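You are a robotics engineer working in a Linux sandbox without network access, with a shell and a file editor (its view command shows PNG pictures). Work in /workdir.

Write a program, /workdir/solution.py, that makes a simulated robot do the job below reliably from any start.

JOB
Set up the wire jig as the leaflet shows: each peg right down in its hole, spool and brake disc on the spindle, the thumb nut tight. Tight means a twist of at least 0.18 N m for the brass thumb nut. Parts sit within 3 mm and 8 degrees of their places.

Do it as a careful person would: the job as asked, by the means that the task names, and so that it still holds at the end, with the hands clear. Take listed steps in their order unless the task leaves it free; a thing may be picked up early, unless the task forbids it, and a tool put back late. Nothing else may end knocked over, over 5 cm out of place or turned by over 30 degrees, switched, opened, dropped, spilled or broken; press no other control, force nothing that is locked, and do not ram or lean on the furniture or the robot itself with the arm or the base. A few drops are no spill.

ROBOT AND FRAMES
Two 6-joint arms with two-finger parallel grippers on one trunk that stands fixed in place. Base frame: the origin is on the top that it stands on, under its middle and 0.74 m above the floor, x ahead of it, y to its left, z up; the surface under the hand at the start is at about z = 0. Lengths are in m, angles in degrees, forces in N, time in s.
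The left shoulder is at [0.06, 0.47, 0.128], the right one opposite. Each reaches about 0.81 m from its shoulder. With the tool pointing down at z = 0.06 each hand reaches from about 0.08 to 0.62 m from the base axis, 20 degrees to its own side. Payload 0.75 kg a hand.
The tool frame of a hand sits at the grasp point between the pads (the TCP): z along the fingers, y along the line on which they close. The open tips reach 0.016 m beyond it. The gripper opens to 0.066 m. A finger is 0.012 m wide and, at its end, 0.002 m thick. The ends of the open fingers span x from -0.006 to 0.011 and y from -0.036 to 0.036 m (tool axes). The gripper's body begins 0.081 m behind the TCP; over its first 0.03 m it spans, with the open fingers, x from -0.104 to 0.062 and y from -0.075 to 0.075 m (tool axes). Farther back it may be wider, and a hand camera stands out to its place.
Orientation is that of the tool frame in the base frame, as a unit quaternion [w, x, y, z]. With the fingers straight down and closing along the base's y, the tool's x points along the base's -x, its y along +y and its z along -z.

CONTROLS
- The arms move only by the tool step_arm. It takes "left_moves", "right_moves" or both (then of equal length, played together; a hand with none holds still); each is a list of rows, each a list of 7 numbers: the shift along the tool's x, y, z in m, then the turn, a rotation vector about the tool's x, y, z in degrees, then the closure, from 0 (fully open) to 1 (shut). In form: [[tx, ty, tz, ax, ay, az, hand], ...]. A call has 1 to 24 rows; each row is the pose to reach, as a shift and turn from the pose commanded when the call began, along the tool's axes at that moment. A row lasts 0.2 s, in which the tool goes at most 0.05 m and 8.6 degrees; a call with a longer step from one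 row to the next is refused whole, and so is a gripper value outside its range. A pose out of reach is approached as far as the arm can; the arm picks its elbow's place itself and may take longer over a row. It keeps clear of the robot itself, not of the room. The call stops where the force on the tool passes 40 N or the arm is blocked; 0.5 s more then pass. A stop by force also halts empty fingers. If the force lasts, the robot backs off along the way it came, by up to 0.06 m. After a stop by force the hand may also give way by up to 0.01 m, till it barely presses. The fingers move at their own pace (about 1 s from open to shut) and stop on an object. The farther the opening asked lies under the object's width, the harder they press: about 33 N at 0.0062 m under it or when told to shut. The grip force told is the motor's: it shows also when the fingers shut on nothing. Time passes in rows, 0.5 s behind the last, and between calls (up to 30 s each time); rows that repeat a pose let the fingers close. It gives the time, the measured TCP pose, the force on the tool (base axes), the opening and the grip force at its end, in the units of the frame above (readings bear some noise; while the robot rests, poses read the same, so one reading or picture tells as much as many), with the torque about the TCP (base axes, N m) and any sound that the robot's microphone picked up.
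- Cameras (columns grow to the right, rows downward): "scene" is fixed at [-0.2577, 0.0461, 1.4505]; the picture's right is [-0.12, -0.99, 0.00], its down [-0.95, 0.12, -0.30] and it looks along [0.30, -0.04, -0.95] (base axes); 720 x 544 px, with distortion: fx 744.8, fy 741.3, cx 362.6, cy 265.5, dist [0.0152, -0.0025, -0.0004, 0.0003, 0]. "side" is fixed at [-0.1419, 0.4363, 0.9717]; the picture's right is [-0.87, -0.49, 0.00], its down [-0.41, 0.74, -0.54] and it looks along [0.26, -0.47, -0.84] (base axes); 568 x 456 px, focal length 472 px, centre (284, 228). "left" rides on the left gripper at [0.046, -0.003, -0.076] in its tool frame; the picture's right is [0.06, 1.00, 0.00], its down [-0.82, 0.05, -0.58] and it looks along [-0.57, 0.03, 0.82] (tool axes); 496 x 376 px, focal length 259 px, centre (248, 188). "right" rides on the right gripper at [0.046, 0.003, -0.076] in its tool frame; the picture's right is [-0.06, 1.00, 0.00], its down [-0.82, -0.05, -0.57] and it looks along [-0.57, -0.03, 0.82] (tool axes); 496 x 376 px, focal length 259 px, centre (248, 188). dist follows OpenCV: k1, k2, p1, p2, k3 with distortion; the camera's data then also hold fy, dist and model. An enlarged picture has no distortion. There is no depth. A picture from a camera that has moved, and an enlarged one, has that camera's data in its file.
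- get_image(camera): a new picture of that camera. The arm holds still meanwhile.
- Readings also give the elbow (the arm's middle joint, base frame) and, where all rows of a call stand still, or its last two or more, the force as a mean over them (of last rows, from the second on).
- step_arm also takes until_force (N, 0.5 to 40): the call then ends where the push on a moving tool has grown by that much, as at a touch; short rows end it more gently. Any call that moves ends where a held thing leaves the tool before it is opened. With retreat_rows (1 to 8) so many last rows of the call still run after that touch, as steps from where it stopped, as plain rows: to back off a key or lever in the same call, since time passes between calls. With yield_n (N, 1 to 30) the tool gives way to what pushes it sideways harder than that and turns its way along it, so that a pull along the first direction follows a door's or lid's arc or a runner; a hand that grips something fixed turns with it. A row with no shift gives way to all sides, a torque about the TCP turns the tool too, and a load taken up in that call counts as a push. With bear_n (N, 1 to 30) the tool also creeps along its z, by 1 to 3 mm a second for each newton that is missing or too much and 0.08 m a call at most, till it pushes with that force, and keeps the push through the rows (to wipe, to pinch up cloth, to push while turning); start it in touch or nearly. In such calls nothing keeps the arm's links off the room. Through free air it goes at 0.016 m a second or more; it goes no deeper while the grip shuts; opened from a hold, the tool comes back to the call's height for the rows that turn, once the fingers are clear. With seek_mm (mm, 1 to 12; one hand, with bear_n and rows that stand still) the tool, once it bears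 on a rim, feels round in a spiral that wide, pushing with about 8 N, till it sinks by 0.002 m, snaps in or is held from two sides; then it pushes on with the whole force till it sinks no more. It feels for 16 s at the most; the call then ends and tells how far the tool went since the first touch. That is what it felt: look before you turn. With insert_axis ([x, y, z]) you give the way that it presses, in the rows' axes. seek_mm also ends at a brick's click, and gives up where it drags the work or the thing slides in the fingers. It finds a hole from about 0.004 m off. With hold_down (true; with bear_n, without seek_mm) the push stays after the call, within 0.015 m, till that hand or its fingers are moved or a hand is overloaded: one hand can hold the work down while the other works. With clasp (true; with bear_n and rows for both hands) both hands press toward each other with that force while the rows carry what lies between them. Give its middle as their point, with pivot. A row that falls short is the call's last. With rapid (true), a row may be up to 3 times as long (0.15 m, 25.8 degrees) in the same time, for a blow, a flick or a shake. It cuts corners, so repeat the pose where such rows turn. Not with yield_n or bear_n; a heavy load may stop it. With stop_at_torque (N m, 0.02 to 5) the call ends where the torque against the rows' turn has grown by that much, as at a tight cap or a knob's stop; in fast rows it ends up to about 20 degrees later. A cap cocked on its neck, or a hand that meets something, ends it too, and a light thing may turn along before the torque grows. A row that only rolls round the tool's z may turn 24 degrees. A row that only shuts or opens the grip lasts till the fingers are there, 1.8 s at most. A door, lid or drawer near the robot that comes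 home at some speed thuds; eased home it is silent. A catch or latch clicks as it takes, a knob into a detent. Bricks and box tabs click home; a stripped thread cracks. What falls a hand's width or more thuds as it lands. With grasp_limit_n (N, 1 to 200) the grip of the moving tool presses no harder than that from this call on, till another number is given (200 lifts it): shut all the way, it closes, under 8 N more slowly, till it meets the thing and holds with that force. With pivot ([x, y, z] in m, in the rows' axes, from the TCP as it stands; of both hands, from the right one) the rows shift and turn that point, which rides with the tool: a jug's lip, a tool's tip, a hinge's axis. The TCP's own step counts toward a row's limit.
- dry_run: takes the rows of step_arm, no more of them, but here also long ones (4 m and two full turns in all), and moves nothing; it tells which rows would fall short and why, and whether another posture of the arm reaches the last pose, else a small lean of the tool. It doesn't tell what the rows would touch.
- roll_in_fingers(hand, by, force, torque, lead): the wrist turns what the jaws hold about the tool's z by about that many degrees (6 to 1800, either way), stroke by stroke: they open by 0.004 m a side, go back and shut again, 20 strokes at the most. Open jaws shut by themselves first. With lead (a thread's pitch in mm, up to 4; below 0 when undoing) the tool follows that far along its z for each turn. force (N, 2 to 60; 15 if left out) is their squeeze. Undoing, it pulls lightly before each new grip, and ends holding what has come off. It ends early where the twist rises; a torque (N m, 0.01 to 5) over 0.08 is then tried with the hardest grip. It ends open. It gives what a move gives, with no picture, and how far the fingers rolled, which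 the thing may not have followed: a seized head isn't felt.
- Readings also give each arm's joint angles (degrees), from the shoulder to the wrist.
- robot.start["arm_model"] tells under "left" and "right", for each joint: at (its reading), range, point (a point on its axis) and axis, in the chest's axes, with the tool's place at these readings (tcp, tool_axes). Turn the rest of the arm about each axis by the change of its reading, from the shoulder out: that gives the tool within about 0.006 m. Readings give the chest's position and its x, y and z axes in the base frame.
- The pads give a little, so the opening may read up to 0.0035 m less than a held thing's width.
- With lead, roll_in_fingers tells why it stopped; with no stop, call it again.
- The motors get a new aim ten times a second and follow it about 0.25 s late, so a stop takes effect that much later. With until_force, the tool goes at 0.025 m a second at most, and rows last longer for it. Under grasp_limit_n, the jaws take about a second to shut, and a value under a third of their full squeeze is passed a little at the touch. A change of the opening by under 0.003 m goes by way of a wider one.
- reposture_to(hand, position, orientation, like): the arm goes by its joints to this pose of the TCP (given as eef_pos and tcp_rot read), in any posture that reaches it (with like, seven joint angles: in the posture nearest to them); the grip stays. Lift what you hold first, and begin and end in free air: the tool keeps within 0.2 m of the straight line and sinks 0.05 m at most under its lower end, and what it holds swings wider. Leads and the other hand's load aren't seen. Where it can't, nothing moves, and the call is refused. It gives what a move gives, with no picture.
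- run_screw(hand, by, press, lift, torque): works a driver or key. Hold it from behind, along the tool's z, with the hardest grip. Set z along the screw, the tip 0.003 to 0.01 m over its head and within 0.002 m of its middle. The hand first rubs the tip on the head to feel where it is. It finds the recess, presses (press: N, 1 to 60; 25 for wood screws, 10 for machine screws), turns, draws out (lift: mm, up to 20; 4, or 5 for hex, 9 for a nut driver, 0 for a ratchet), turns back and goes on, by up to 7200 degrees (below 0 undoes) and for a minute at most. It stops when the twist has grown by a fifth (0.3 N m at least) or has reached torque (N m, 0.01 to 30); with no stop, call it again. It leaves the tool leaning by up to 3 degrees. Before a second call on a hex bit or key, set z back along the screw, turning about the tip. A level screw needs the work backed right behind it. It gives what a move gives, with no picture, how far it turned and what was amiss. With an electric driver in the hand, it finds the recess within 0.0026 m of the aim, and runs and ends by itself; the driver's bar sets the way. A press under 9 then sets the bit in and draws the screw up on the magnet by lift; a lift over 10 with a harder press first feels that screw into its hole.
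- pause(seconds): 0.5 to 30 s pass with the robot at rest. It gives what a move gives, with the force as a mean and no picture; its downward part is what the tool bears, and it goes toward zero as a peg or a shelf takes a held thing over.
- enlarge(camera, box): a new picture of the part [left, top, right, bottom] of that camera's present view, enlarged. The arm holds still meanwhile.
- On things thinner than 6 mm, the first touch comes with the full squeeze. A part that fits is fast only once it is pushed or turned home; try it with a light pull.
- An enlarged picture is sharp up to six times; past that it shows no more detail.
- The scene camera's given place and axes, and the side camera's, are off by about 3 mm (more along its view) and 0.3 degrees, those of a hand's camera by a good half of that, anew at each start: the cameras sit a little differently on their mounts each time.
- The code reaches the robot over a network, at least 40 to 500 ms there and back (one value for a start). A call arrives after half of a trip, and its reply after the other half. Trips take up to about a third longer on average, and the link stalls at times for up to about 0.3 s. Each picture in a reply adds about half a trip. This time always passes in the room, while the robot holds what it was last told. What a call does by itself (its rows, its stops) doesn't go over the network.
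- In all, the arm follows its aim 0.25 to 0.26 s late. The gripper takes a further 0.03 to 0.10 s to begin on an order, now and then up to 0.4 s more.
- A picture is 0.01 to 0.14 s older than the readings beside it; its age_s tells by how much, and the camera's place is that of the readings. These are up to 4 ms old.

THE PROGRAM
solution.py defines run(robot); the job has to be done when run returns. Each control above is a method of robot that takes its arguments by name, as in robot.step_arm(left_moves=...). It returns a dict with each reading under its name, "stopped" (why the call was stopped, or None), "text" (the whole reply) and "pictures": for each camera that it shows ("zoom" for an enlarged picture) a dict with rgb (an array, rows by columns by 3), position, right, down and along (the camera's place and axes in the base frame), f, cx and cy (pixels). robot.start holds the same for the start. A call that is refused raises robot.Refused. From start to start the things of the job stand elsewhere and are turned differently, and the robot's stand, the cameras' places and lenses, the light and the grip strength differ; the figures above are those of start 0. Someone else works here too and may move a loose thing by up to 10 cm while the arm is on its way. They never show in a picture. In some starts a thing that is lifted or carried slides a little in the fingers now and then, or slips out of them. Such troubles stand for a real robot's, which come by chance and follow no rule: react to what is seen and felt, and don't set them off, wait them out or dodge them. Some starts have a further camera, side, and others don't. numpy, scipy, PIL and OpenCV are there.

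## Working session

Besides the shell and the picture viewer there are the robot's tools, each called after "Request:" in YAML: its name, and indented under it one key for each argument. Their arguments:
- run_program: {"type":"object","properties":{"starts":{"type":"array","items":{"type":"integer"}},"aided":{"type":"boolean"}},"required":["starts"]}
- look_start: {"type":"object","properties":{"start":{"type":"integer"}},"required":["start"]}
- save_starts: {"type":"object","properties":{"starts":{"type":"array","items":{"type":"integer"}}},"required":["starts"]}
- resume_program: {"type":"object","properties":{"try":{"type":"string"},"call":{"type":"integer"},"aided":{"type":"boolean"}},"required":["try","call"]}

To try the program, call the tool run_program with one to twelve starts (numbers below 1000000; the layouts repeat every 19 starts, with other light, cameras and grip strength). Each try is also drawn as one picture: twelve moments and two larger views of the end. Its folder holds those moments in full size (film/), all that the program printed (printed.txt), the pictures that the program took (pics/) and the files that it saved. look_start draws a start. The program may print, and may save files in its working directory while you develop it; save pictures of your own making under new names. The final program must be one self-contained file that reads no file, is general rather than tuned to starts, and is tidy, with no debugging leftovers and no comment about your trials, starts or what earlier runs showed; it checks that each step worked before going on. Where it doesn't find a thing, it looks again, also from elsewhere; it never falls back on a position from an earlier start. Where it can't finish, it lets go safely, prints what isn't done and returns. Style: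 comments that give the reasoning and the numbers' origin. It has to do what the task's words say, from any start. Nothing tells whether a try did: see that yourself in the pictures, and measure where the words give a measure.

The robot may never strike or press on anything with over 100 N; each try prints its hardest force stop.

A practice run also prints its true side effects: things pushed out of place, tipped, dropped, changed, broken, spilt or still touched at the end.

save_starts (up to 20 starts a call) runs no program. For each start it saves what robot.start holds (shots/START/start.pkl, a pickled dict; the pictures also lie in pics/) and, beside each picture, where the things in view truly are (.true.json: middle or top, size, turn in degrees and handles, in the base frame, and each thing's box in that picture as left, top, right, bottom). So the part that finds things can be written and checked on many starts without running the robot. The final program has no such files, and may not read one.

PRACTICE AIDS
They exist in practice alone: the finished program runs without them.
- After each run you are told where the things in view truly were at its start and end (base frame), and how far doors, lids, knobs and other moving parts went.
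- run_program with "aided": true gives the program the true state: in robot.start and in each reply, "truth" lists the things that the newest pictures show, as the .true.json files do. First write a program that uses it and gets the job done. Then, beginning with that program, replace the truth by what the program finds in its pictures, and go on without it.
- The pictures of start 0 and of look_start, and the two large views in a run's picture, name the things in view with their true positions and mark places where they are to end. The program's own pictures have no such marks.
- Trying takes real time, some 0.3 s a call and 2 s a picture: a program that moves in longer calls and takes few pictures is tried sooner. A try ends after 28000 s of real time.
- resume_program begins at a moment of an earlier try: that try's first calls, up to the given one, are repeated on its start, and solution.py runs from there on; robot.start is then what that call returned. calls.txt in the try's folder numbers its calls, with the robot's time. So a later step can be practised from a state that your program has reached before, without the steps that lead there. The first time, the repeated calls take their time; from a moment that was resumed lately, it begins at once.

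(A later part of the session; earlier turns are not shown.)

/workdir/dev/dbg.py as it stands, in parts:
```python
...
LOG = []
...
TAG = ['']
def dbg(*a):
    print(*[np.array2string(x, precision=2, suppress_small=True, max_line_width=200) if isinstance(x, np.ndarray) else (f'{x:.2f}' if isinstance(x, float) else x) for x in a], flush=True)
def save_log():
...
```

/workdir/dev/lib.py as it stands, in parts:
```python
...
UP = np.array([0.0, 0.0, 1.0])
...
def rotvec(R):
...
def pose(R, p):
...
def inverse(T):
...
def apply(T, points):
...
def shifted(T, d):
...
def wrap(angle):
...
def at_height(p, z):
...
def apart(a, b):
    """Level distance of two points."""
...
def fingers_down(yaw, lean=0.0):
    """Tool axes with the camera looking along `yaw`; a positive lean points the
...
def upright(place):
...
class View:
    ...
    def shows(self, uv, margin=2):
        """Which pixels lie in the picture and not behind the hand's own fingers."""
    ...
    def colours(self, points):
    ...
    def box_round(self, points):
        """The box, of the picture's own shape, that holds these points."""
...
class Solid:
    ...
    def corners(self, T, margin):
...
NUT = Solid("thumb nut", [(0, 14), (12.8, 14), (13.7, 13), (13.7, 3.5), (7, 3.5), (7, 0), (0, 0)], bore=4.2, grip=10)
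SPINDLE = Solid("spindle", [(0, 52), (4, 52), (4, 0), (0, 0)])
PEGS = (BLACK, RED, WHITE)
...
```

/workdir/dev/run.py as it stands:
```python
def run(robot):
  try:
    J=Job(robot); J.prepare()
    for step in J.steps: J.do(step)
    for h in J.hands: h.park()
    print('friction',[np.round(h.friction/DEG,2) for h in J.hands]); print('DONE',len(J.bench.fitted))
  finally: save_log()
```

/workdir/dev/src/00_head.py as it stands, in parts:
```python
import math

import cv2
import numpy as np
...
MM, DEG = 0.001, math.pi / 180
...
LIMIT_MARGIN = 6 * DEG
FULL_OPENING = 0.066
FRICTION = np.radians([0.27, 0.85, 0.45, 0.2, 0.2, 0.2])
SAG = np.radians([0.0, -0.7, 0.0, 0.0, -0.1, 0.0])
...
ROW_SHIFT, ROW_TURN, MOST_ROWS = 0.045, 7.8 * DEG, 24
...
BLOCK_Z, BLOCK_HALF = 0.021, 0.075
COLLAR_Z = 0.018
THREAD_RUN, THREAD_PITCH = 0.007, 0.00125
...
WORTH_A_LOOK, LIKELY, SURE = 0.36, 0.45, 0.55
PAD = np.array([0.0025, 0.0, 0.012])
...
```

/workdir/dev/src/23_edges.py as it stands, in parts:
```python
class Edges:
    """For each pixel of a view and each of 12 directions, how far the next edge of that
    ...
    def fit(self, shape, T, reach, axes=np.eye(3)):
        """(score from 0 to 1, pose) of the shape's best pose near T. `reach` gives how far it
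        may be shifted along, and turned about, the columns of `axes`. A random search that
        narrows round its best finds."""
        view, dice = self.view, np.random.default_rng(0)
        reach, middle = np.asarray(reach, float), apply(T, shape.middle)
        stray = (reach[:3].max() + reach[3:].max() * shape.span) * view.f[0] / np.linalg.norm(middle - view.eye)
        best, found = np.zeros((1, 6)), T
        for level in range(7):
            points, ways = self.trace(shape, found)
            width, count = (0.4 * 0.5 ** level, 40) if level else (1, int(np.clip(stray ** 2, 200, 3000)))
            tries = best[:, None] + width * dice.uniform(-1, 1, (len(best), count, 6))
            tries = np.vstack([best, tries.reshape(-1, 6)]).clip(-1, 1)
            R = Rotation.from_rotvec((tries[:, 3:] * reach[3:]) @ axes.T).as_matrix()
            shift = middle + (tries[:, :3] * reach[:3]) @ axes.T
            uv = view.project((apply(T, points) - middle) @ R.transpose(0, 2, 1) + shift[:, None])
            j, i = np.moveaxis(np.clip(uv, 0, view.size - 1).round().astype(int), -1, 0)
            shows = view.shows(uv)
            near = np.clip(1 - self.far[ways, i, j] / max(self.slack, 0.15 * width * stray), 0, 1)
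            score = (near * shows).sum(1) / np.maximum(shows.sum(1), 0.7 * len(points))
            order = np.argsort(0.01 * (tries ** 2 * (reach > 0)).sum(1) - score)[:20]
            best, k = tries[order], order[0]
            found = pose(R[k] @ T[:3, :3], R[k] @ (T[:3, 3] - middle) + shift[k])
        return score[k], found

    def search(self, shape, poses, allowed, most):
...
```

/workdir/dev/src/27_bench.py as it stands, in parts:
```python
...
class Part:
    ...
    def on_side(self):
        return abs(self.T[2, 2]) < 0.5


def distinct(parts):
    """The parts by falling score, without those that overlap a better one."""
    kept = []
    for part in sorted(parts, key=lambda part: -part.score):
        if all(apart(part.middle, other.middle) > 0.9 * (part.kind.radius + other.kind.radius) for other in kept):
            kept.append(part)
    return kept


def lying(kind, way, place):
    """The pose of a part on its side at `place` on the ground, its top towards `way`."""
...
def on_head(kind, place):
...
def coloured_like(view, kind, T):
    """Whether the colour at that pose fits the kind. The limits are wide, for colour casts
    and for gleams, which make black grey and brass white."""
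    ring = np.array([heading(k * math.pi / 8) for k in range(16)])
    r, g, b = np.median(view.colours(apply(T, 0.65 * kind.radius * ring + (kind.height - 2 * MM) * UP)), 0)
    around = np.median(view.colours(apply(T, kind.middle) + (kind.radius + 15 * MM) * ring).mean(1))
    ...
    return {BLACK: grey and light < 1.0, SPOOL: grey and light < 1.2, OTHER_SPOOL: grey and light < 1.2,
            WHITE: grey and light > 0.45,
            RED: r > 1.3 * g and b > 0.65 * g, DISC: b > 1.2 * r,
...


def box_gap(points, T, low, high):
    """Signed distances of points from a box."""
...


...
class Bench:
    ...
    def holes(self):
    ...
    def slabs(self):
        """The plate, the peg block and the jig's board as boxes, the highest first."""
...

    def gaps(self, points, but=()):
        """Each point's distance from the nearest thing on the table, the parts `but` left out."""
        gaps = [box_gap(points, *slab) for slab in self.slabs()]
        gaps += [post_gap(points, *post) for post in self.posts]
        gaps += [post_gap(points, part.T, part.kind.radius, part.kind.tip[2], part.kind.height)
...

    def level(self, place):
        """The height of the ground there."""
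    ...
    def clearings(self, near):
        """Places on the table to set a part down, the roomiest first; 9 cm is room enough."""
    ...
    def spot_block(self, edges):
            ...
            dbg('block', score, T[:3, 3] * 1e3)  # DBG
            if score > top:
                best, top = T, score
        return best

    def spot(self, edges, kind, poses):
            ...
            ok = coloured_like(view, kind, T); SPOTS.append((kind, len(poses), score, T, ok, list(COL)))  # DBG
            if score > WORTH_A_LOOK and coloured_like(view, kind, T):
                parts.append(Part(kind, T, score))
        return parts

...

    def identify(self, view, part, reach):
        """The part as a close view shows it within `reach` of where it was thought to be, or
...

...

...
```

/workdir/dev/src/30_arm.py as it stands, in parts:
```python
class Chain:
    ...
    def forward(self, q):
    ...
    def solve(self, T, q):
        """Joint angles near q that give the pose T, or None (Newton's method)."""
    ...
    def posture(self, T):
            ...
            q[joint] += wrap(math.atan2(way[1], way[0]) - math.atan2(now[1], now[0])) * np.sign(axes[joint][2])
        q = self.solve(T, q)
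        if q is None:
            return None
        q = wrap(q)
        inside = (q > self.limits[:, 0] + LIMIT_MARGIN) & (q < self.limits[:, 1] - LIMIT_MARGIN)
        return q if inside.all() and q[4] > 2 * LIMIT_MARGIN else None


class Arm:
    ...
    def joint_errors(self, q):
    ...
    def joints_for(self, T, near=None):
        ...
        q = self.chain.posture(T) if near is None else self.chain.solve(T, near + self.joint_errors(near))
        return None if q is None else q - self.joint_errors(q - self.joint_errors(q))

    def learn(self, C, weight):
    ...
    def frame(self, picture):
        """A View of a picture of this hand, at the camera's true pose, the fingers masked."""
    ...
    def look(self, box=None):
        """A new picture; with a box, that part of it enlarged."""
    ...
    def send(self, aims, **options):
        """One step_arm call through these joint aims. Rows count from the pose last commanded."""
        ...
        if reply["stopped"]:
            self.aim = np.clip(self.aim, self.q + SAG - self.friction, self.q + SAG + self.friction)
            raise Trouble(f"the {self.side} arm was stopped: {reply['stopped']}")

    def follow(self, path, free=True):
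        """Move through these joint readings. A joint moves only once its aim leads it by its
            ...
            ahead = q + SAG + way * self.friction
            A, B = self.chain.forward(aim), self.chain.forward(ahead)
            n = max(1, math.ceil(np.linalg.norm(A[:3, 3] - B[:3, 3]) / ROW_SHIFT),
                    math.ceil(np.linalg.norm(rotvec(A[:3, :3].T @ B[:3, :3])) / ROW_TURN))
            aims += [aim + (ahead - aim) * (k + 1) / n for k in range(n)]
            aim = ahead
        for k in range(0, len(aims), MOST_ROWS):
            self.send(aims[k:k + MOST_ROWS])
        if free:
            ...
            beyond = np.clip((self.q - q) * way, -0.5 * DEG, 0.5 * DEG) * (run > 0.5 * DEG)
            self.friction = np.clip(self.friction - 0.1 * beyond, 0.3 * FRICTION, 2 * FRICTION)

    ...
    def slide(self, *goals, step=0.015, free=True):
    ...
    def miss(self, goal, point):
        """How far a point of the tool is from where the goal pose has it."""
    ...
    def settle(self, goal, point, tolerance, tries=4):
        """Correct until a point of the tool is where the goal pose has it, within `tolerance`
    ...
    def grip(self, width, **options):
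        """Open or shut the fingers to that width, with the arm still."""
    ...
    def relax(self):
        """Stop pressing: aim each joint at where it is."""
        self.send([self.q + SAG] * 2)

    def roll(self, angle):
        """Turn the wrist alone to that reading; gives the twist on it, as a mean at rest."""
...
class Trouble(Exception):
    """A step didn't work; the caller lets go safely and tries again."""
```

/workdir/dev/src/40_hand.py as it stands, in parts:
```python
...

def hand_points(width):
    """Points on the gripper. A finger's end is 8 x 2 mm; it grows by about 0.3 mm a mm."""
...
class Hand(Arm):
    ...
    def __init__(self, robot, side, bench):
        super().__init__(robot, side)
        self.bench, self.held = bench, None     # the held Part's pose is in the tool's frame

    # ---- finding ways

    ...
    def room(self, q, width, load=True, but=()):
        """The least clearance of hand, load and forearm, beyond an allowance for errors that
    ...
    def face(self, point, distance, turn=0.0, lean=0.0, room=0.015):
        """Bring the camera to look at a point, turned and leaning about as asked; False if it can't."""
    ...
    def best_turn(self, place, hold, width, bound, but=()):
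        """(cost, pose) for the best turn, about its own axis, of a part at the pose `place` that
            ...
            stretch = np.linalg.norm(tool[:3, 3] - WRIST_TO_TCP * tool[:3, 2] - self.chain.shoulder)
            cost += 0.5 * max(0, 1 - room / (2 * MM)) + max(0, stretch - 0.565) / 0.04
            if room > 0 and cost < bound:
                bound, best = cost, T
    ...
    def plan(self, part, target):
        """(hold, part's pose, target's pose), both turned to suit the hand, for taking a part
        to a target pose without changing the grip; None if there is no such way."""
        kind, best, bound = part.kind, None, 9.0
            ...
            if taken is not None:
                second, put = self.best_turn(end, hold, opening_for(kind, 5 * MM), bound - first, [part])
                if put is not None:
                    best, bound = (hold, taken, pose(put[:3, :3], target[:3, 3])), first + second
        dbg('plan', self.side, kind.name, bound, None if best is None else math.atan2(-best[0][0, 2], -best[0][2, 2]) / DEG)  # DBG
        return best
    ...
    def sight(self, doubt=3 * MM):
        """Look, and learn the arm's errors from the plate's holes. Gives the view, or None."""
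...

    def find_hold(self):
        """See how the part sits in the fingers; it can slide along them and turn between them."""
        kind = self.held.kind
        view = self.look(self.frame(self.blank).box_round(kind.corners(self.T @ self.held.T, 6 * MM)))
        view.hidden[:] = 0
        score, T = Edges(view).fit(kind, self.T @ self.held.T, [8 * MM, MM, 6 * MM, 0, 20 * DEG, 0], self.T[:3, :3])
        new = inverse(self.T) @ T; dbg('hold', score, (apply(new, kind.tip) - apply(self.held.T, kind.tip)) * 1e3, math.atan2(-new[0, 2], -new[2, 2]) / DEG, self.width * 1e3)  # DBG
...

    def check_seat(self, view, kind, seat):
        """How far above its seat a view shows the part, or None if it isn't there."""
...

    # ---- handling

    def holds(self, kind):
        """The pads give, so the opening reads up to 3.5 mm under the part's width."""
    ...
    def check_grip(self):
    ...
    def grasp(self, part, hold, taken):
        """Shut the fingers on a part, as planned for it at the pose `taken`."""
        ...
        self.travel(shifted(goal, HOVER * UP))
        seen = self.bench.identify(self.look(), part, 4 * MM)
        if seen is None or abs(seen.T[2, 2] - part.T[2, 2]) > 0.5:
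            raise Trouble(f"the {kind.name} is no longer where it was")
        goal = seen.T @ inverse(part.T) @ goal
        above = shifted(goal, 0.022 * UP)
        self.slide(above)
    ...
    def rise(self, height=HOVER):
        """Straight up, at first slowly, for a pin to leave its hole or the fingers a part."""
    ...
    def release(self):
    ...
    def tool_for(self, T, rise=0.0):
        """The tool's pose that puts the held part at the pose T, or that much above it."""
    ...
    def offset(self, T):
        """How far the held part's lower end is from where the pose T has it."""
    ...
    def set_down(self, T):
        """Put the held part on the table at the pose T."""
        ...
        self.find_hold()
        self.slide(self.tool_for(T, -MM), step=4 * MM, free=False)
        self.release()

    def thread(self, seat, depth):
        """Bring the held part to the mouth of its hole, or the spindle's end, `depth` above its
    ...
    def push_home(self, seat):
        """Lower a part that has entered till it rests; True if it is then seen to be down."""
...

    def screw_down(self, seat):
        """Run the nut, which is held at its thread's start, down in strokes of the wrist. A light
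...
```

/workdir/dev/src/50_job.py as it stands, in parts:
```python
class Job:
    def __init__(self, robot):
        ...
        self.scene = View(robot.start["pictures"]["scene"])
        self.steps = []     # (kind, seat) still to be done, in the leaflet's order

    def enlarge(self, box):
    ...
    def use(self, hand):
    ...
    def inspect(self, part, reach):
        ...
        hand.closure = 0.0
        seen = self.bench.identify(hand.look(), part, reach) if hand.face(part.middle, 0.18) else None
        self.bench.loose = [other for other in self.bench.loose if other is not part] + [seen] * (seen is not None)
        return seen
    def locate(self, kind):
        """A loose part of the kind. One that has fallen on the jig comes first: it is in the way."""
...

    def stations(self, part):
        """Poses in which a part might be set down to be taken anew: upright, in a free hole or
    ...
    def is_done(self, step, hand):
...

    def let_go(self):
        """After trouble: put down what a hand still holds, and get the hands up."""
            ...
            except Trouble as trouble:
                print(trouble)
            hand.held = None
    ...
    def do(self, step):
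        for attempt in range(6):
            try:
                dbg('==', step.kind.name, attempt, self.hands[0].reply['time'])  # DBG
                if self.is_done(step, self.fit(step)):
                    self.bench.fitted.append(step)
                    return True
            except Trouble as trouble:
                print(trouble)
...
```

```bash
cd /workdir/dev; python3 - <<'E'
def sub(f,a,b,n=1):
    s=open(f).read(); assert a in s,(f,a); open(f,'w').write(s.replace(a,b,n))
sub('src/00_head.py','[0.27, 0.85, 0.45, 0.2, 0.2, 0.2]','[0.27, 0.53, 0.47, 0.19, 0.16, 0.28]')
f='src/23_edges.py'
sub(f,'''        return score[k], found
''','''        # A straight edge matches much of a small shape, so its worst direction counts as well.
        weights = np.cos((ways - np.arange(12)[:, None]) * math.pi / 12) ** 4 * shows[k]
        return math.sqrt(score[k] * (weights @ near[k] / (weights.sum(1) + 1e-6)).min()), found
''')
f='src/30_arm.py'
sub(f,'self.friction - 0.1 * beyond, 0.3 * FRICTION','self.friction - 0.04 * beyond, 0.5 * FRICTION')
sub(f,'''            self.aim = np.clip(self.aim, self.q + SAG - self.friction, self.q + SAG + self.friction)
''','''            self.aim = self.q.copy()      # a stop makes the measured pose the commanded one
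''')
sub(f,'''            A, B = self.chain.forward(aim), self.chain.forward(ahead)
            n = max(1, math.ceil(np.linalg.norm(A[:3, 3] - B[:3, 3]) / ROW_SHIFT),
                    math.ceil(np.linalg.norm(rotvec(A[:3, :3].T @ B[:3, :3])) / ROW_TURN))
            aims += [aim + (ahead - aim) * (k + 1) / n for k in range(n)]
            aim = ahead
''','''            aims += self.rows_between(aim, ahead)
            aim = ahead
''')
sub(f,'''    def follow(self''','''    def rows_between(self, a, b):
        """Aims from a to b, halved till each step fits in a row."""
        D = inverse(self.chain.forward(a)) @ self.chain.forward(b)
        if np.linalg.norm(D[:3, 3]) < ROW_SHIFT and np.linalg.norm(rotvec(D[:3, :3])) < ROW_TURN:
            return [b]
        return self.rows_between(a, (a + b) / 2) + self.rows_between((a + b) / 2, b)

    def follow(self''')
sub(f,'self.send([self.q + SAG] * 2)','self.send(self.rows_between(self.aim, self.q + SAG) + [self.q + SAG])')
sub(f,'''        return None if q is None else q - self.joint_errors(q - self.joint_errors(q))
''','''        if q is None:
            return None
        q = q - self.joint_errors(q - self.joint_errors(q))
        return q if self.chain.allows(q, LIMIT_MARGIN if near is None else DEG) else None
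''')
sub(f,'''        q = wrap(q)
        inside = (q > self.limits[:, 0] + LIMIT_MARGIN) & (q < self.limits[:, 1] - LIMIT_MARGIN)
        return q if inside.all() and q[4] > 2 * LIMIT_MARGIN else None
''','''        return wrap(q)

    def allows(self, q, margin):
        """Whether the joints are that far from their limits, and the wrist isn't near straight,
        where two of its joints would swing wildly."""
        return (q > self.limits[:, 0] + margin).all() and (q < self.limits[:, 1] - margin).all() and q[4] > 8 * DEG + margin
''')
sub(f,'''        q = self.solve(T, q)
        if q is None:
            return None
        return wrap(q)
''','''        q = self.solve(T, q)
        return None if q is None else wrap(q)
''')
f='src/27_bench.py'
sub(f,'''    r, g, b = np.median(view.colours(apply(T, 0.65 * kind.radius * ring + (kind.height - 2 * MM) * UP)), 0)''',
'''    height = kind.height - 2 * MM if abs(T[2, 2]) > 0.5 and kind not in PEGS else kind.height / 2
    r, g, b = np.median(view.colours(apply(T, 0.65 * kind.radius * ring + height * UP)), 0)''')
sub(f,'light > 0.45,','light > 0.35,')
sub(f,'''            if score > top:
                best, top = T, score''','''            if score > top and apart(T[:3, 3], self.jig[:3, 3]) > 2 * BLOCK_HALF:
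                best, top = T, score''')
sub(f,'''            if score > WORTH_A_LOOK and coloured_like(view, kind, T):
                parts.append(Part(kind, T, score))''','''            part = Part(kind, T, score)
            if score > WORTH_A_LOOK and coloured_like(view, kind, T) and not any(map(part.overlaps, self.fitted)):
                parts.append(part)''')
sub(f,'''        if all(apart(part.middle, other.middle) > 0.9 * (part.kind.radius + other.kind.radius) for other in kept):''','''        if not any(map(part.overlaps, kept)):''')
sub(f,'''        return abs(self.T[2, 2]) < 0.5
''','''        return abs(self.T[2, 2]) < 0.5

    def overlaps(self, other):
        return apart(self.middle, other.middle) < 0.9 * (self.kind.radius + other.kind.radius)
''')
s=open(f).read(); i=s.index('    def identify(')
s=s[:i]+'''    def identify(self, edges, part, reach):
        """The part as a close view shows it within `reach` of where it was thought to be, or
        None. Unless it is clearly found as it was, its other ways of resting are tried."""
        kind, ground = part.kind, at_height(part.middle, self.level(part.middle))
        finds = [refit(edges, kind, part.T, reach)]
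        if kind in (*PEGS, NUT) and not part.on_side:       # only a pin or boss tells which way up it is
            finds.append(refit(edges, kind, on_head(kind, ground) if part.T[2, 2] > 0 else upright(ground), reach))
        if max(find.score for find in finds) < SURE:
            finds += [refit(edges, kind, lying(kind, k * math.pi / 4, ground), reach) for k in range(8)]
            if kind not in PEGS or ground[2] > 0:
                finds.append(refit(edges, kind, upright(ground), reach))
        best = max(finds, key=lambda find: find.score)
        dbg('identify', kind.name, np.array([f.score for f in finds]), (best.middle - part.middle) * 1e3)  # DBG
        return best if best.score > LIKELY else None
'''
s=s.replace('''def box_gap(''','''def refit(edges, kind, T, reach):
    """The best find of a part that rests as at the pose T, within `reach` of it."""
    score, T = edges.fit(kind, T, [reach, reach, 0, 0, 0, 25 * DEG * (abs(T[2, 2]) < 0.5)])
    return Part(kind, T, score * coloured_like(edges.view, kind, T))


def box_gap(''',1)
open(f,'w').write(s)

f='src/40_hand.py'
sub(f,'''    def find_hold(self):''','''    def close_up(self, kind, T, margin, masked=True):
        """The edges in a picture enlarged round a part, blurred by 0.25 mm against the grain."""
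        view = self.look(self.frame(self.blank).box_round(kind.corners(T, margin)))
        view.hidden *= masked
        LOG[-1].update(part=kind.name, guess=T.copy(), masked=masked)  # DBG
        return Edges(view, np.clip(0.25 * MM * view.f[0] / np.linalg.norm(T[:3, 3] - view.eye), 1.2, 2.2))

    def find_hold(self):''')
sub(f,'''        kind = self.held.kind
        view = self.look(self.frame(self.blank).box_round(kind.corners(self.T @ self.held.T, 6 * MM)))
        view.hidden[:] = 0
        score, T = Edges(view).fit(kind,''','''        kind = self.held.kind
        edges = self.close_up(kind, self.T @ self.held.T, 6 * MM, masked=False)
        score, T = edges.fit(kind,''')
s=open(f).read(); i=s.index('    def check_seat('); j=s.index('    # ---- handling')
s=s[:i]+'''    def height_over(self, step):
        """How far above its seat the part shows, or None if it isn't there."""
        edges = self.close_up(step.kind, step.T, 0.012)
        down = edges.fit(step.kind, step.T, [0.8 * MM, 0.8 * MM, MM, 0, 0, 0])
        up = edges.fit(step.kind, shifted(step.T, 6 * MM * UP), [0.8 * MM, 0.8 * MM, 5 * MM, 0, 0, 0])
        dbg('seated', step.kind.name, down[0], (down[1] - step.T)[:3, 3] * 1e3, up[0], (up[1] - step.T)[:3, 3] * 1e3, coloured_like(edges.view, step.kind, down[1]), self.reply['time'])  # DBG
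        score, T = up if up[0] > down[0] + 0.05 else down
        return T[2, 3] - step.T[2, 3] if score > WORTH_A_LOOK and coloured_like(edges.view, step.kind, T) else None

'''+s[j:]
s=s.replace('''        seen = self.bench.identify(self.look(), part, 4 * MM)
        if seen is None or abs(seen.T[2, 2] - part.T[2, 2]) > 0.5:
            raise Trouble(f"the {kind.name} is no longer where it was")
        goal = seen.T @ inverse(part.T) @ goal
''','''        seen = refit(self.close_up(kind, part.T, 0.012), kind, part.T, 4 * MM)
        dbg('refit', seen.score, (seen.middle - part.middle) * 1e3)  # DBG
        if seen.score > WORTH_A_LOOK:
            goal = shifted(goal, seen.middle - part.middle)
        elif apart(part.middle, self.doubted) > 3 * MM:     # a second time there, the light is to blame
            self.doubted = part.middle
            raise Trouble(f"the {kind.name} is no longer where it was")
''')
s=s.replace('''     # the held Part's pose is in the tool's frame
''','''     # the held Part's pose is in the tool's frame
        self.doubted = np.zeros(3)
''')
s=s.replace('''            cost += 0.5 * max(0, 1 - room / (2 * MM)) + max(0, stretch - 0.565) / 0.04
''','''            cost += 0.5 * max(0, 1 - room / (2 * MM)) + max(0, stretch - 0.565) / 0.04 + max(0, 1 - q[4] / (35 * DEG))
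''')
s=s.replace('''                second, put = self.best_turn(end,''','''                first += 0.4 * (end[2, 2] > 0.5 and lean > 35 * DEG)    # the camera would hardly see the hole
                second, put = self.best_turn(end,''')
s=s.replace('best, bound = (hold, taken, pose(put[:3, :3], target[:3, 3])), first + second','bound = first + second\n                    best = Plan(bound, self, hold, taken, pose(put[:3, :3], target[:3, 3]))')
s=s.replace('math.atan2(-best[0][0, 2], -best[0][2, 2])','math.atan2(-best.hold[0, 2], -best.hold[2, 2])')
s=s.replace('''"""(hold, part's pose, target's pose), both turned to suit the hand, for taking a part
        to a target pose without changing the grip; None if there is no such way."""''','''"""The cheapest Plan to take a part to a target pose in one grip, or None."""''')
s=s.replace('''def hand_points(''','''# `taken` and `put` are the part's poses at both ends, turned about its axis to suit the hand.
Plan = namedtuple("Plan", "cost hand hold taken put")


def hand_points(''',1)
i=s.index('    def screw_down(')
s=s[:i]+'''    def slips(self, angle, friction):
        """Roll on with a light grip; True if the fingers slip round the nut."""
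        try:
            twist = self.roll(angle) - friction
            dbg('twist', twist, self.reply[self.side + '_contact_force'])  # DBG
            return twist > 0.15
        except Trouble:     # the robot stops where it feels the held thing move in the fingers
            dbg('slip stop')  # DBG
            return True

    def tighten(self, friction):
        """Roll on by 2 degrees at a time, to a twist of 0.34 N m beyond the wrist's friction: the
        0.18 asked for and three times the reading's noise. Where a weak grip slips before
        that, a mean of 0.25 over four readings will do."""
        twists = [0.0]
        try:
            for angle in self.aim[5] + np.arange(3, 70, 2) * DEG:
                twists.append(self.roll(angle) - friction)
                if np.mean(twists[-2:]) > 0.34:
                    dbg('tight', np.array(twists))  # DBG
                    return True
        except Trouble:
            pass
        dbg('not tight', np.array(twists))  # DBG
        return np.mean(twists[-4:]) > 0.25

    def screw_down(self, seat):
        """Run the nut, which is held on the spindle, down in strokes of the wrist. A light grip
        (11 N, which slips at about 0.2 N m) guards the thread till the nut is snug."""
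        def sweep(step):
            q = self.q.copy()
            while abs(q[5] + step) < 160 * DEG and self.room(np.r_[q[:5], q[5] + step], 0.042, load=False) > 0:
                q[5] += step
            return q[5]

        low, high = sweep(-5 * DEG), sweep(5 * DEG)
        run = THREAD_PITCH * max(high - low, 1) / (2 * math.pi)
        left, frictions = np.clip(self.offset(seat)[2], 0, THREAD_RUN), []
        self.grip(0, grasp_limit_n=11)
        self.held, snug = None, self.slips(high, 0.25)
        for _ in range(math.ceil(2.5 * THREAD_RUN / run)):
            self.relax()
            self.grip(0.042)
            frictions.append(-self.roll(low))
            goal = pose(fingers_down(math.atan2(self.T[1, 1], self.T[0, 1]) - math.pi / 2),
                        seat[:3, 3] + (NUT.grip + PAD[2] + left) * UP)
            self.settle(goal, PAD, 0.8 * MM, tries=2)
            self.relax()
            self.grip(0, grasp_limit_n=200 if snug else 11)
            dbg('stroke', snug, left * 1e3, self.miss(goal, PAD) * 1e3, self.width * 1e3, frictions[-1], low / DEG, high / DEG)  # DBG
            if not self.holds(NUT):
                raise Trouble("the fingers didn't shut on the thumb nut")
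            if not snug:
                self.slide(shifted(self.T, -1.5 * MM * UP), free=False)     # a thread takes only if pressed
                snug, left = self.slips(high, np.mean(frictions)), max(0, left - run)
            elif self.tighten(np.mean(frictions)):
                return
            else:
                snug = False
        raise Trouble("the thumb nut doesn't come tight")
'''
open(f,'w').write(s)
sub('src/00_head.py','import math\n','import math\nfrom collections import namedtuple\n')

f='src/50_job.py'
sub(f,'''        seen = self.bench.identify(hand.look(), part, reach) if hand.face(part.middle, 0.18) else None
''','''        seen = None
        if hand.face(part.middle, 0.17, (0, 60, -60)[self.misses % 3] * DEG):
            seen = self.bench.identify(hand.close_up(part.kind, part.T, reach + 0.012), part, reach)
        self.misses = 0 if seen else self.misses + 1        # the next look is from another side
''')
sub(f,'''        self.steps = []     # (kind, seat) still to be done, in the leaflet's order
''','''        self.steps, self.misses = [], 0     # the steps are Parts at their seats, in the leaflet's order
''')
s=open(f).read(); i=s.index('    def stations('); j=s.index('    def let_go(')
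s=s[:i]+'''    def best_plan(self, part, targets):
        plans = [hand.plan(part, target) for target in targets for hand in self.hands]
        return min(filter(None, plans), key=lambda plan: plan.cost, default=None)

    def route(self, part, seat):
        """A Plan to take a part to its seat. Failing a handy one (a fallen part has to be taken
        askew), it is first stood in a free hole or on the table, or else laid down anew."""
        kind, bench = part.kind, self.bench
        direct = self.best_plan(part, [seat])
        if direct and (direct.cost < 3.6 or part.T[2, 2] > 0.5):
            return direct
        clearing = next(place for place in bench.clearings(part.middle) if apart(place, part.middle) > 0.02)
        standing = [upright(clearing)]
        if kind in PEGS:
            gaps = bench.gaps(bench.holes + 0.012 * UP, but=[part], slabs=False)
            standing = [upright(hole) for hole in bench.holes[gaps > 0.018][np.argsort(-gaps[gaps > 0.018])[:8]]
                        if apart(hole, part.middle) > 0.01]
        plan = min(filter(None, [direct, self.best_plan(part, standing)]), key=lambda plan: plan.cost, default=None)
        if plan:
            return plan
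        options = []
        for target in [lying(kind, k * math.pi / 4, clearing) for k in range(8)]:
            first = self.best_plan(part, [target])
            second = first and self.best_plan(Part(kind, target), [seat, *standing[:2]])
            options += [(first.cost + second.cost, first)] if second else []
        if not options:
            raise Trouble(f"the {kind.name} can't be reached as it lies")
        return min(options, key=lambda option: option[0])[1]

    def fit(self, step):
        """Take a part to its seat; where need be, by way of up to three other places."""
        kind, bench = step.kind, self.bench
        for _ in range(4):
            part = self.locate(kind)
            _, hand, hold, taken, put = self.route(part, step.T)
            self.use(hand)
            TAG[0] = 'pick'  # DBG
            hand.grasp(part, hold, taken)
            bench.loose.remove(part)
            hand.rise()
            hand.check_grip()
            TAG[0] = 'thread'  # DBG
            home = np.allclose(put[:3, 3], step.T[:3, 3])
            if kind in PEGS and put[2, 2] > 0.5:
                hand.thread(put, -kind.tip[2])
            elif home:
                start = shifted(put, THREAD_RUN * (kind is NUT) * UP)
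                hand.thread(start, COLLAR_Z + SPINDLE.height - start[2, 3])
                if kind is NUT:
                    hand.screw_down(put)
            else:
                hand.set_down(put)
            hand.release()
            if home:
                return hand
            bench.loose.append(Part(kind, put))
        raise Trouble(f"no good grip on the {kind.name} was found")

    def drive_home(self, step, height):
        """Take a part that is in its place but not down, or not tight, and finish it."""
        part = Part(step.kind, shifted(step.T, height * UP))
        plan = self.best_plan(part, [part.T])
        if plan is None:
            raise Trouble(f"the {step.kind.name} can't be reached")
        hand, seat = self.use(plan.hand), shifted(plan.taken, -height * UP)
        hand.grasp(part, plan.hold, plan.taken)
        if step.kind is NUT:
            hand.screw_down(seat)
        else:
            hand.push_home(seat)
        hand.release()
        return hand

    def height_over(self, step, hand=None):
        """How far above its seat the part is, or None if it isn't there. The hand that has just
        let it go looks first; a bad sign is checked from two other sides."""
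        TAG[0] = 'verify'  # DBG
        turns = (0, 55) if hand is None else (None, 0, 55)
        hand, heights = self.use(hand or self.hands[step.kind not in PEGS]), []
        for turn in turns:
            hand.closure = 0.0
            if turn is None or hand.face(step.middle, 0.17, turn * DEG, 10 * DEG):
                hand.sight()
                height = hand.height_over(step)
                if height is not None and height < DOWN:
                    return height
                heights += [] if height is None else [height]
        return min(heights, default=None)

'''+s[j:]
s=s.replace('''                if self.is_done(step, self.fit(step)):
                    self.bench.fitted.append(step)
                    return True
''','''                hand, height = None, self.height_over(step) if attempt else None
                if height is None:
                    hand = self.fit(step)
                elif height >= DOWN or step.kind is NUT:
                    hand = self.drive_home(step, height)
                if hand is not None:
                    height = self.height_over(step, hand)
                if height is not None and height < DOWN:
                    self.bench.fitted.append(step)
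                    return True
''')
s=s.replace('print(trouble)','print(trouble); dbg("TROUBLE", str(trouble))')
s=s.replace("self.hands[0].reply['time'])","max(h.reply['time'] for h in self.hands))")
open(f,'w').write(s)
f='src/27_bench.py'
sub(f,'def gaps(self, points, but=()):','def gaps(self, points, but=(), slabs=True):')
sub(f,'for slab in self.slabs()]\n        gaps +=','for slab in self.slabs() if slabs]\n        gaps +=')
sub('src/40_hand.py','''        self.slide(self.tool_for(T, -MM), step=4 * MM, free=False)
        self.release()
''','''        self.slide(self.tool_for(T, -MM), step=4 * MM, free=False)
''')
open('src/00_head.py','a').write('DOWN = 0.002\n')
sub('dbg.py',"for x in a], flush=True)","for x in a], flush=True, file=_OUT[0] if _OUT else None)")
open('dbg.py','a').write('_OUT = []\n')
sub('run.py','  try:\n',"  _OUT.append(open('dbg.txt','w'))\n  try:\n")
sub('run.py',"print('friction',","dbg('friction',")
sub('run.py',"for step in J.steps: J.do(step)","for step in J.steps:\n        if not J.do(step): break")
sub('src/50_job.py','for attempt in range(6):','for attempt in range(4):')
E
./build.sh run.py; python3 a19.py | grep -v "^block"; cat a16.py; python3 a16.py 2>&1 | cut -c1-60 | head -40
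```

```text
leaflet 0.66 [0.22, 0.23, 0.5, 0.59]
loose thu0.77(319,-262,1) bla0.77(207,225,1) whi0.75(77,281,1) spo0.74(54,-315,1) red0.74(171,319,1) red0.74(161,206,1) bla0.73(124,300,1) whi0.72(142,253,1) whi0.72(189,272,1) red0.71(96,235,1) bra0.68(247,-221,1) whi0.62(114,187,1) spa0.49(554,-455,1)
1 17.076120615005493
leaflet 0.76 [0.27, 0.32, 0.65, 0.75]
loose bla0.78(306,204,1) red0.77(196,189,1) red0.77(250,286,1) bla0.76(209,258,1) spo0.75(133,-302,1) red0.74(265,175,1) whi0.69(278,245,1) thu0.67(289,-361,1) whi0.66(237,217,1) whi0.65(224,147,1) whi0.59(167,230,1) bra0.59(307,-254,1)
2 15.2284095287323
leaflet 0.81 [0.29, 0.32, 0.35, 0.69]
loose bla0.78(335,306,1) spo0.77(204,-318,1) bla0.72(405,218,1) red0.70(356,208,1) thu0.69(213,-434,1) red0.68(296,246,1) whi0.65(286,295,1) bra0.62(376,-323,1) red0.61(384,316,1) whi0.60(395,266,1) whi0.60(345,256,1) whi0.47(329,134,0)
3 16.70089316368103
leaflet 0.75 [0.26, 0.29, 0.56, 0.6]
loose bla0.79(340,226,1) spo0.78(180,-317,1) bla0.76(379,120,1) red0.72(329,126,1) whi0.71(290,232,1) red0.71(285,182,1) red0.71(390,221,1) whi0.70(384,170,1) whi0.70(335,176,1) whi0.69(278,132,1) thu0.67(291,-254,1) bra0.66(277,-320,1) spa0.39(539,-552,1)
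12 15.341035842895508
from dv import *
import json,time
ims=[]
for s in range(19):
    S=pickle.load(open(f'/workdir/shots/{s}/start.pkl','rb')); v=View(S['pictures']['scene']); t=time.time()
    T=find_leaflet(v)
    if T is not None:
        print(s,apply(T,[0,.0965/.5,0])*1e3,T[2,3]*1e3,np.degrees(math.atan2(T[1,0],T[0,0])),'%.1f'%(time.time()-t))
    ims.append(draw(v,[(LEAFLET,T)] if T is not None else [],None,str(s)))
mont(ims,'/tmp/m.png',5,360,272)
leaflet 0.71 [0.23, 0.23, 0.34, 0.65]
0 [469.18 -19.44 178.73] 11.590350606367469 -89.971933377361
leaflet 0.62 [0.22, 0.24, 0.51, 0.59]
1 [468.27 -19.22 182.09] 14.951068872987749 -84.143215649933
leaflet 0.61 [0.27, 0.32, 0.49, 0.57]
2 [544.84 -49.72 177.56] 10.416687266670277 -86.890532306968
leaflet 0.58 [0.24, 0.29, 0.29, 0.48]
3 [548.51 -58.49 178.85] 11.7062841253871 -90.25311177040872
leaflet 0.56 [0.23, 0.26, 0.26, 0.52]
4 [539.46 -64.35 177.5 ] 10.35381964162535 -90.7958388232176
leaflet 0.52 [0.22, 0.27, 0.52, 0.53]
5 [567.83  23.65 175.72] 8.575826808973009 -96.5238323522695
leaflet 0.70 [0.24, 0.26, 0.3, 0.62]
6 [503.92 -67.42 180.04] 12.89215487833456 -86.3123730351465
leaflet 0.71 [0.22, 0.24, 0.42, 0.72]
7 [474.18  17.87 170.91] 3.763411040236156 -90.4198798031438
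leaflet 0.75 [0.24, 0.24, 0.24, 0.74]
8 [599.51 -20.31 176.48] 9.338295853812822 -94.9613619002101
leaflet 0.71 [0.26, 0.29, 0.62, 0.62]
9 [522.08 -39.14 181.9 ] 14.752130280133432 -92.114900051318
leaflet 0.72 [0.33, 0.33, 0.72, 0.72]
10 [548.39  38.71 176.26] 9.120705587384606 -96.763240662912
leaflet 0.71 [0.24, 0.26, 0.69, 0.69]
11 [503.45 -44.5  177.3 ] 10.160458781533793 -91.76571260135
leaflet 0.58 [0.2, 0.2, 0.41, 0.43]
12 [ 494.39 -149.45  182.13] 14.988579236328764 -85.20306968
leaflet 0.89 [0.26, 0.26, 0.33, 0.88]
13 [536.25  63.37 176.11] 8.963426600111998 -77.121205497246
leaflet 0.75 [0.74, 0.74, 0.74, 0.74]
14 [406.66  36.45 176.46] 9.318514154298324 -87.549426813276
leaflet 0.82 [0.23, 0.26, 0.43, 0.79]
15 [629.28  59.98 177.73] 10.587677955778057 -89.97841161889
leaflet 0.71 [0.21, 0.23, 0.27, 0.65]
16 [384.32 -75.29 180.56] 13.417219830535704 -89.25275183061
leaflet 0.60 [0.23, 0.29, 0.58, 0.58]
17 [566.14   0.66 174.15] 7.0059192092835065 -88.70966612815
leaflet 0.63 [0.62, 0.62, 0.62, 0.62]
18 [ 564.36 -119.85  176.38] 9.240335976037947 -86.932809183
```

Request:
save_starts:
  starts: [19,20,33,35,38,39,52,54,57,58,71,73,76,90,92,95,109,111,114,130]

```text
shots/19: start.pkl, pics/000_scene.true.json, pics/000_right.true.json, pics/000_left.true.json, pics/000_side.true.json
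shots/20: start.pkl, pics/000_scene.true.json, pics/000_right.true.json, pics/000_left.true.json, pics/000_side.true.json
shots/33: start.pkl, pics/000_scene.true.json, pics/000_right.true.json, pics/000_left.true.json, pics/000_side.true.json
shots/35: start.pkl, pics/000_scene.true.json, pics/000_right.true.json, pics/000_left.true.json, pics/000_side.true.json
shots/38: start.pkl, pics/000_scene.true.json, pics/000_right.true.json, pics/000_left.true.json, pics/000_side.true.json
shots/39: start.pkl, pics/000_scene.true.json, pics/000_right.true.json, pics/000_left.true.json, pics/000_side.true.json
shots/52: start.pkl, pics/000_scene.true.json, pics/000_right.true.json, pics/000_left.true.json, pics/000_side.true.json
shots/54: start.pkl, pics/000_scene.true.json, pics/000_right.true.json, pics/000_left.true.json, pics/000_side.true.json
shots/57: start.pkl, pics/000_scene.true.json, pics/000_right.true.json, pics/000_left.true.json, pics/000_side.true.json
shots/58: start.pkl, pics/000_scene.true.json, pics/000_right.true.json, pics/000_left.true.json, pics/000_side.true.json
shots/71: start.pkl, pics/000_scene.true.json, pics/000_right.true.json, pics/000_left.true.json, pics/000_side.true.json
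shots/73: start.pkl, pics/000_scene.true.json, pics/000_right.true.json, pics/000_left.true.json, pics/000_side.true.json
shots/76: start.pkl, pics/000_scene.true.json, pics/000_right.true.json, pics/000_left.true.json, pics/000_side.true.json
shots/90: start.pkl, pics/000_scene.true.json, pics/000_right.true.json, pics/000_left.true.json, pics/000_side.true.json
shots/92: start.pkl, pics/000_scene.true.json, pics/000_right.true.json, pics/000_left.true.json, pics/000_side.true.json
shots/95: start.pkl, pics/000_scene.true.json, pics/000_right.true.json, pics/000_left.true.json, pics/000_side.true.json
shots/109: start.pkl, pics/000_scene.true.json, pics/000_right.true.json, pics/000_left.true.json, pics/000_side.true.json
shots/111: start.pkl, pics/000_scene.true.json, pics/000_right.true.json, pics/000_left.true.json, pics/000_side.true.json
shots/114: start.pkl, pics/000_scene.true.json, pics/000_right.true.json, pics/000_left.true.json, pics/000_side.true.json
shots/130: start.pkl, pics/000_scene.true.json, pics/000_right.true.json, pics/000_left.true.json, pics/000_side.true.json
```

```bash
cd /workdir; ls dev dev/src; wc -l dev/src/*.py dev/*.py; ls runs | tail -20
```

```text
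dev:
a1.py
a10.py
a11.py
a12.py
a13.py
a14.py
a15.py
a16.py
a17.py
a18.py
a19.py
a2.py
a20.py
a21.py
a22.py
a3.py
a4.py
a5.py
a6.py
a7.py
a8.py
a9.py
base.py
build.sh
dbg.py
dv.py
e1.py
e10.py
e2.py
e3.py
e4.py
e5.py
e6.py
e7.py
e8.py
e9.py
lib.py
mont.py
run.py
show.py
src
src_old
vis.py
x.py

dev/src:
00_head.py
10_geom.py
20_view.py
22_solid.py
23_edges.py
25_jig.py
26_leaflet.py
27_bench.py
30_arm.py
40_hand.py
50_job.py
    41 dev/src/00_head.py
    82 dev/src/10_geom.py
    78 dev/src/20_view.py
    80 dev/src/22_solid.py
    88 dev/src/23_edges.py
   120 dev/src/25_jig.py
    42 dev/src/26_leaflet.py
   206 dev/src/27_bench.py
   259 dev/src/30_arm.py
   364 dev/src/40_hand.py
   231 dev/src/50_job.py
    18 dev/a1.py
    14 dev/a10.py
    28 dev/a11.py
    11 dev/a12.py
    15 dev/a13.py
    12 dev/a14.py
    11 dev/a15.py
    10 dev/a16.py
    14 dev/a17.py
    10 dev/a18.py
     7 dev/a19.py
    49 dev/a2.py
    11 dev/a20.py
     8 dev/a21.py
    24 dev/a22.py
    12 dev/a3.py
    15 dev/a4.py
    16 dev/a5.py
    18 dev/a6.py
    12 dev/a7.py
    10 dev/a8.py
     9 dev/a9.py
    65 dev/base.py
    14 dev/dbg.py
    28 dev/dv.py
    18 dev/e1.py
    38 dev/e10.py
    24 dev/e2.py
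    18 dev/e3.py
    42 dev/e4.py
    27 dev/e5.py
    18 dev/e6.py
    17 dev/e7.py
    10 dev/e8.py
    30 dev/e9.py
  1636 dev/lib.py
    12 dev/mont.py
     9 dev/run.py
     7 dev/show.py
    28 dev/vis.py
    30 dev/x.py
  3996 total
002_start0
003_start0
004_start0
005_start1
005_start12
005_start2
005_start3
006_start0
007_start0
008_start0
009_start0
010_start0
011_start0
012_start0
013_start0
014_start0
014_start3
```

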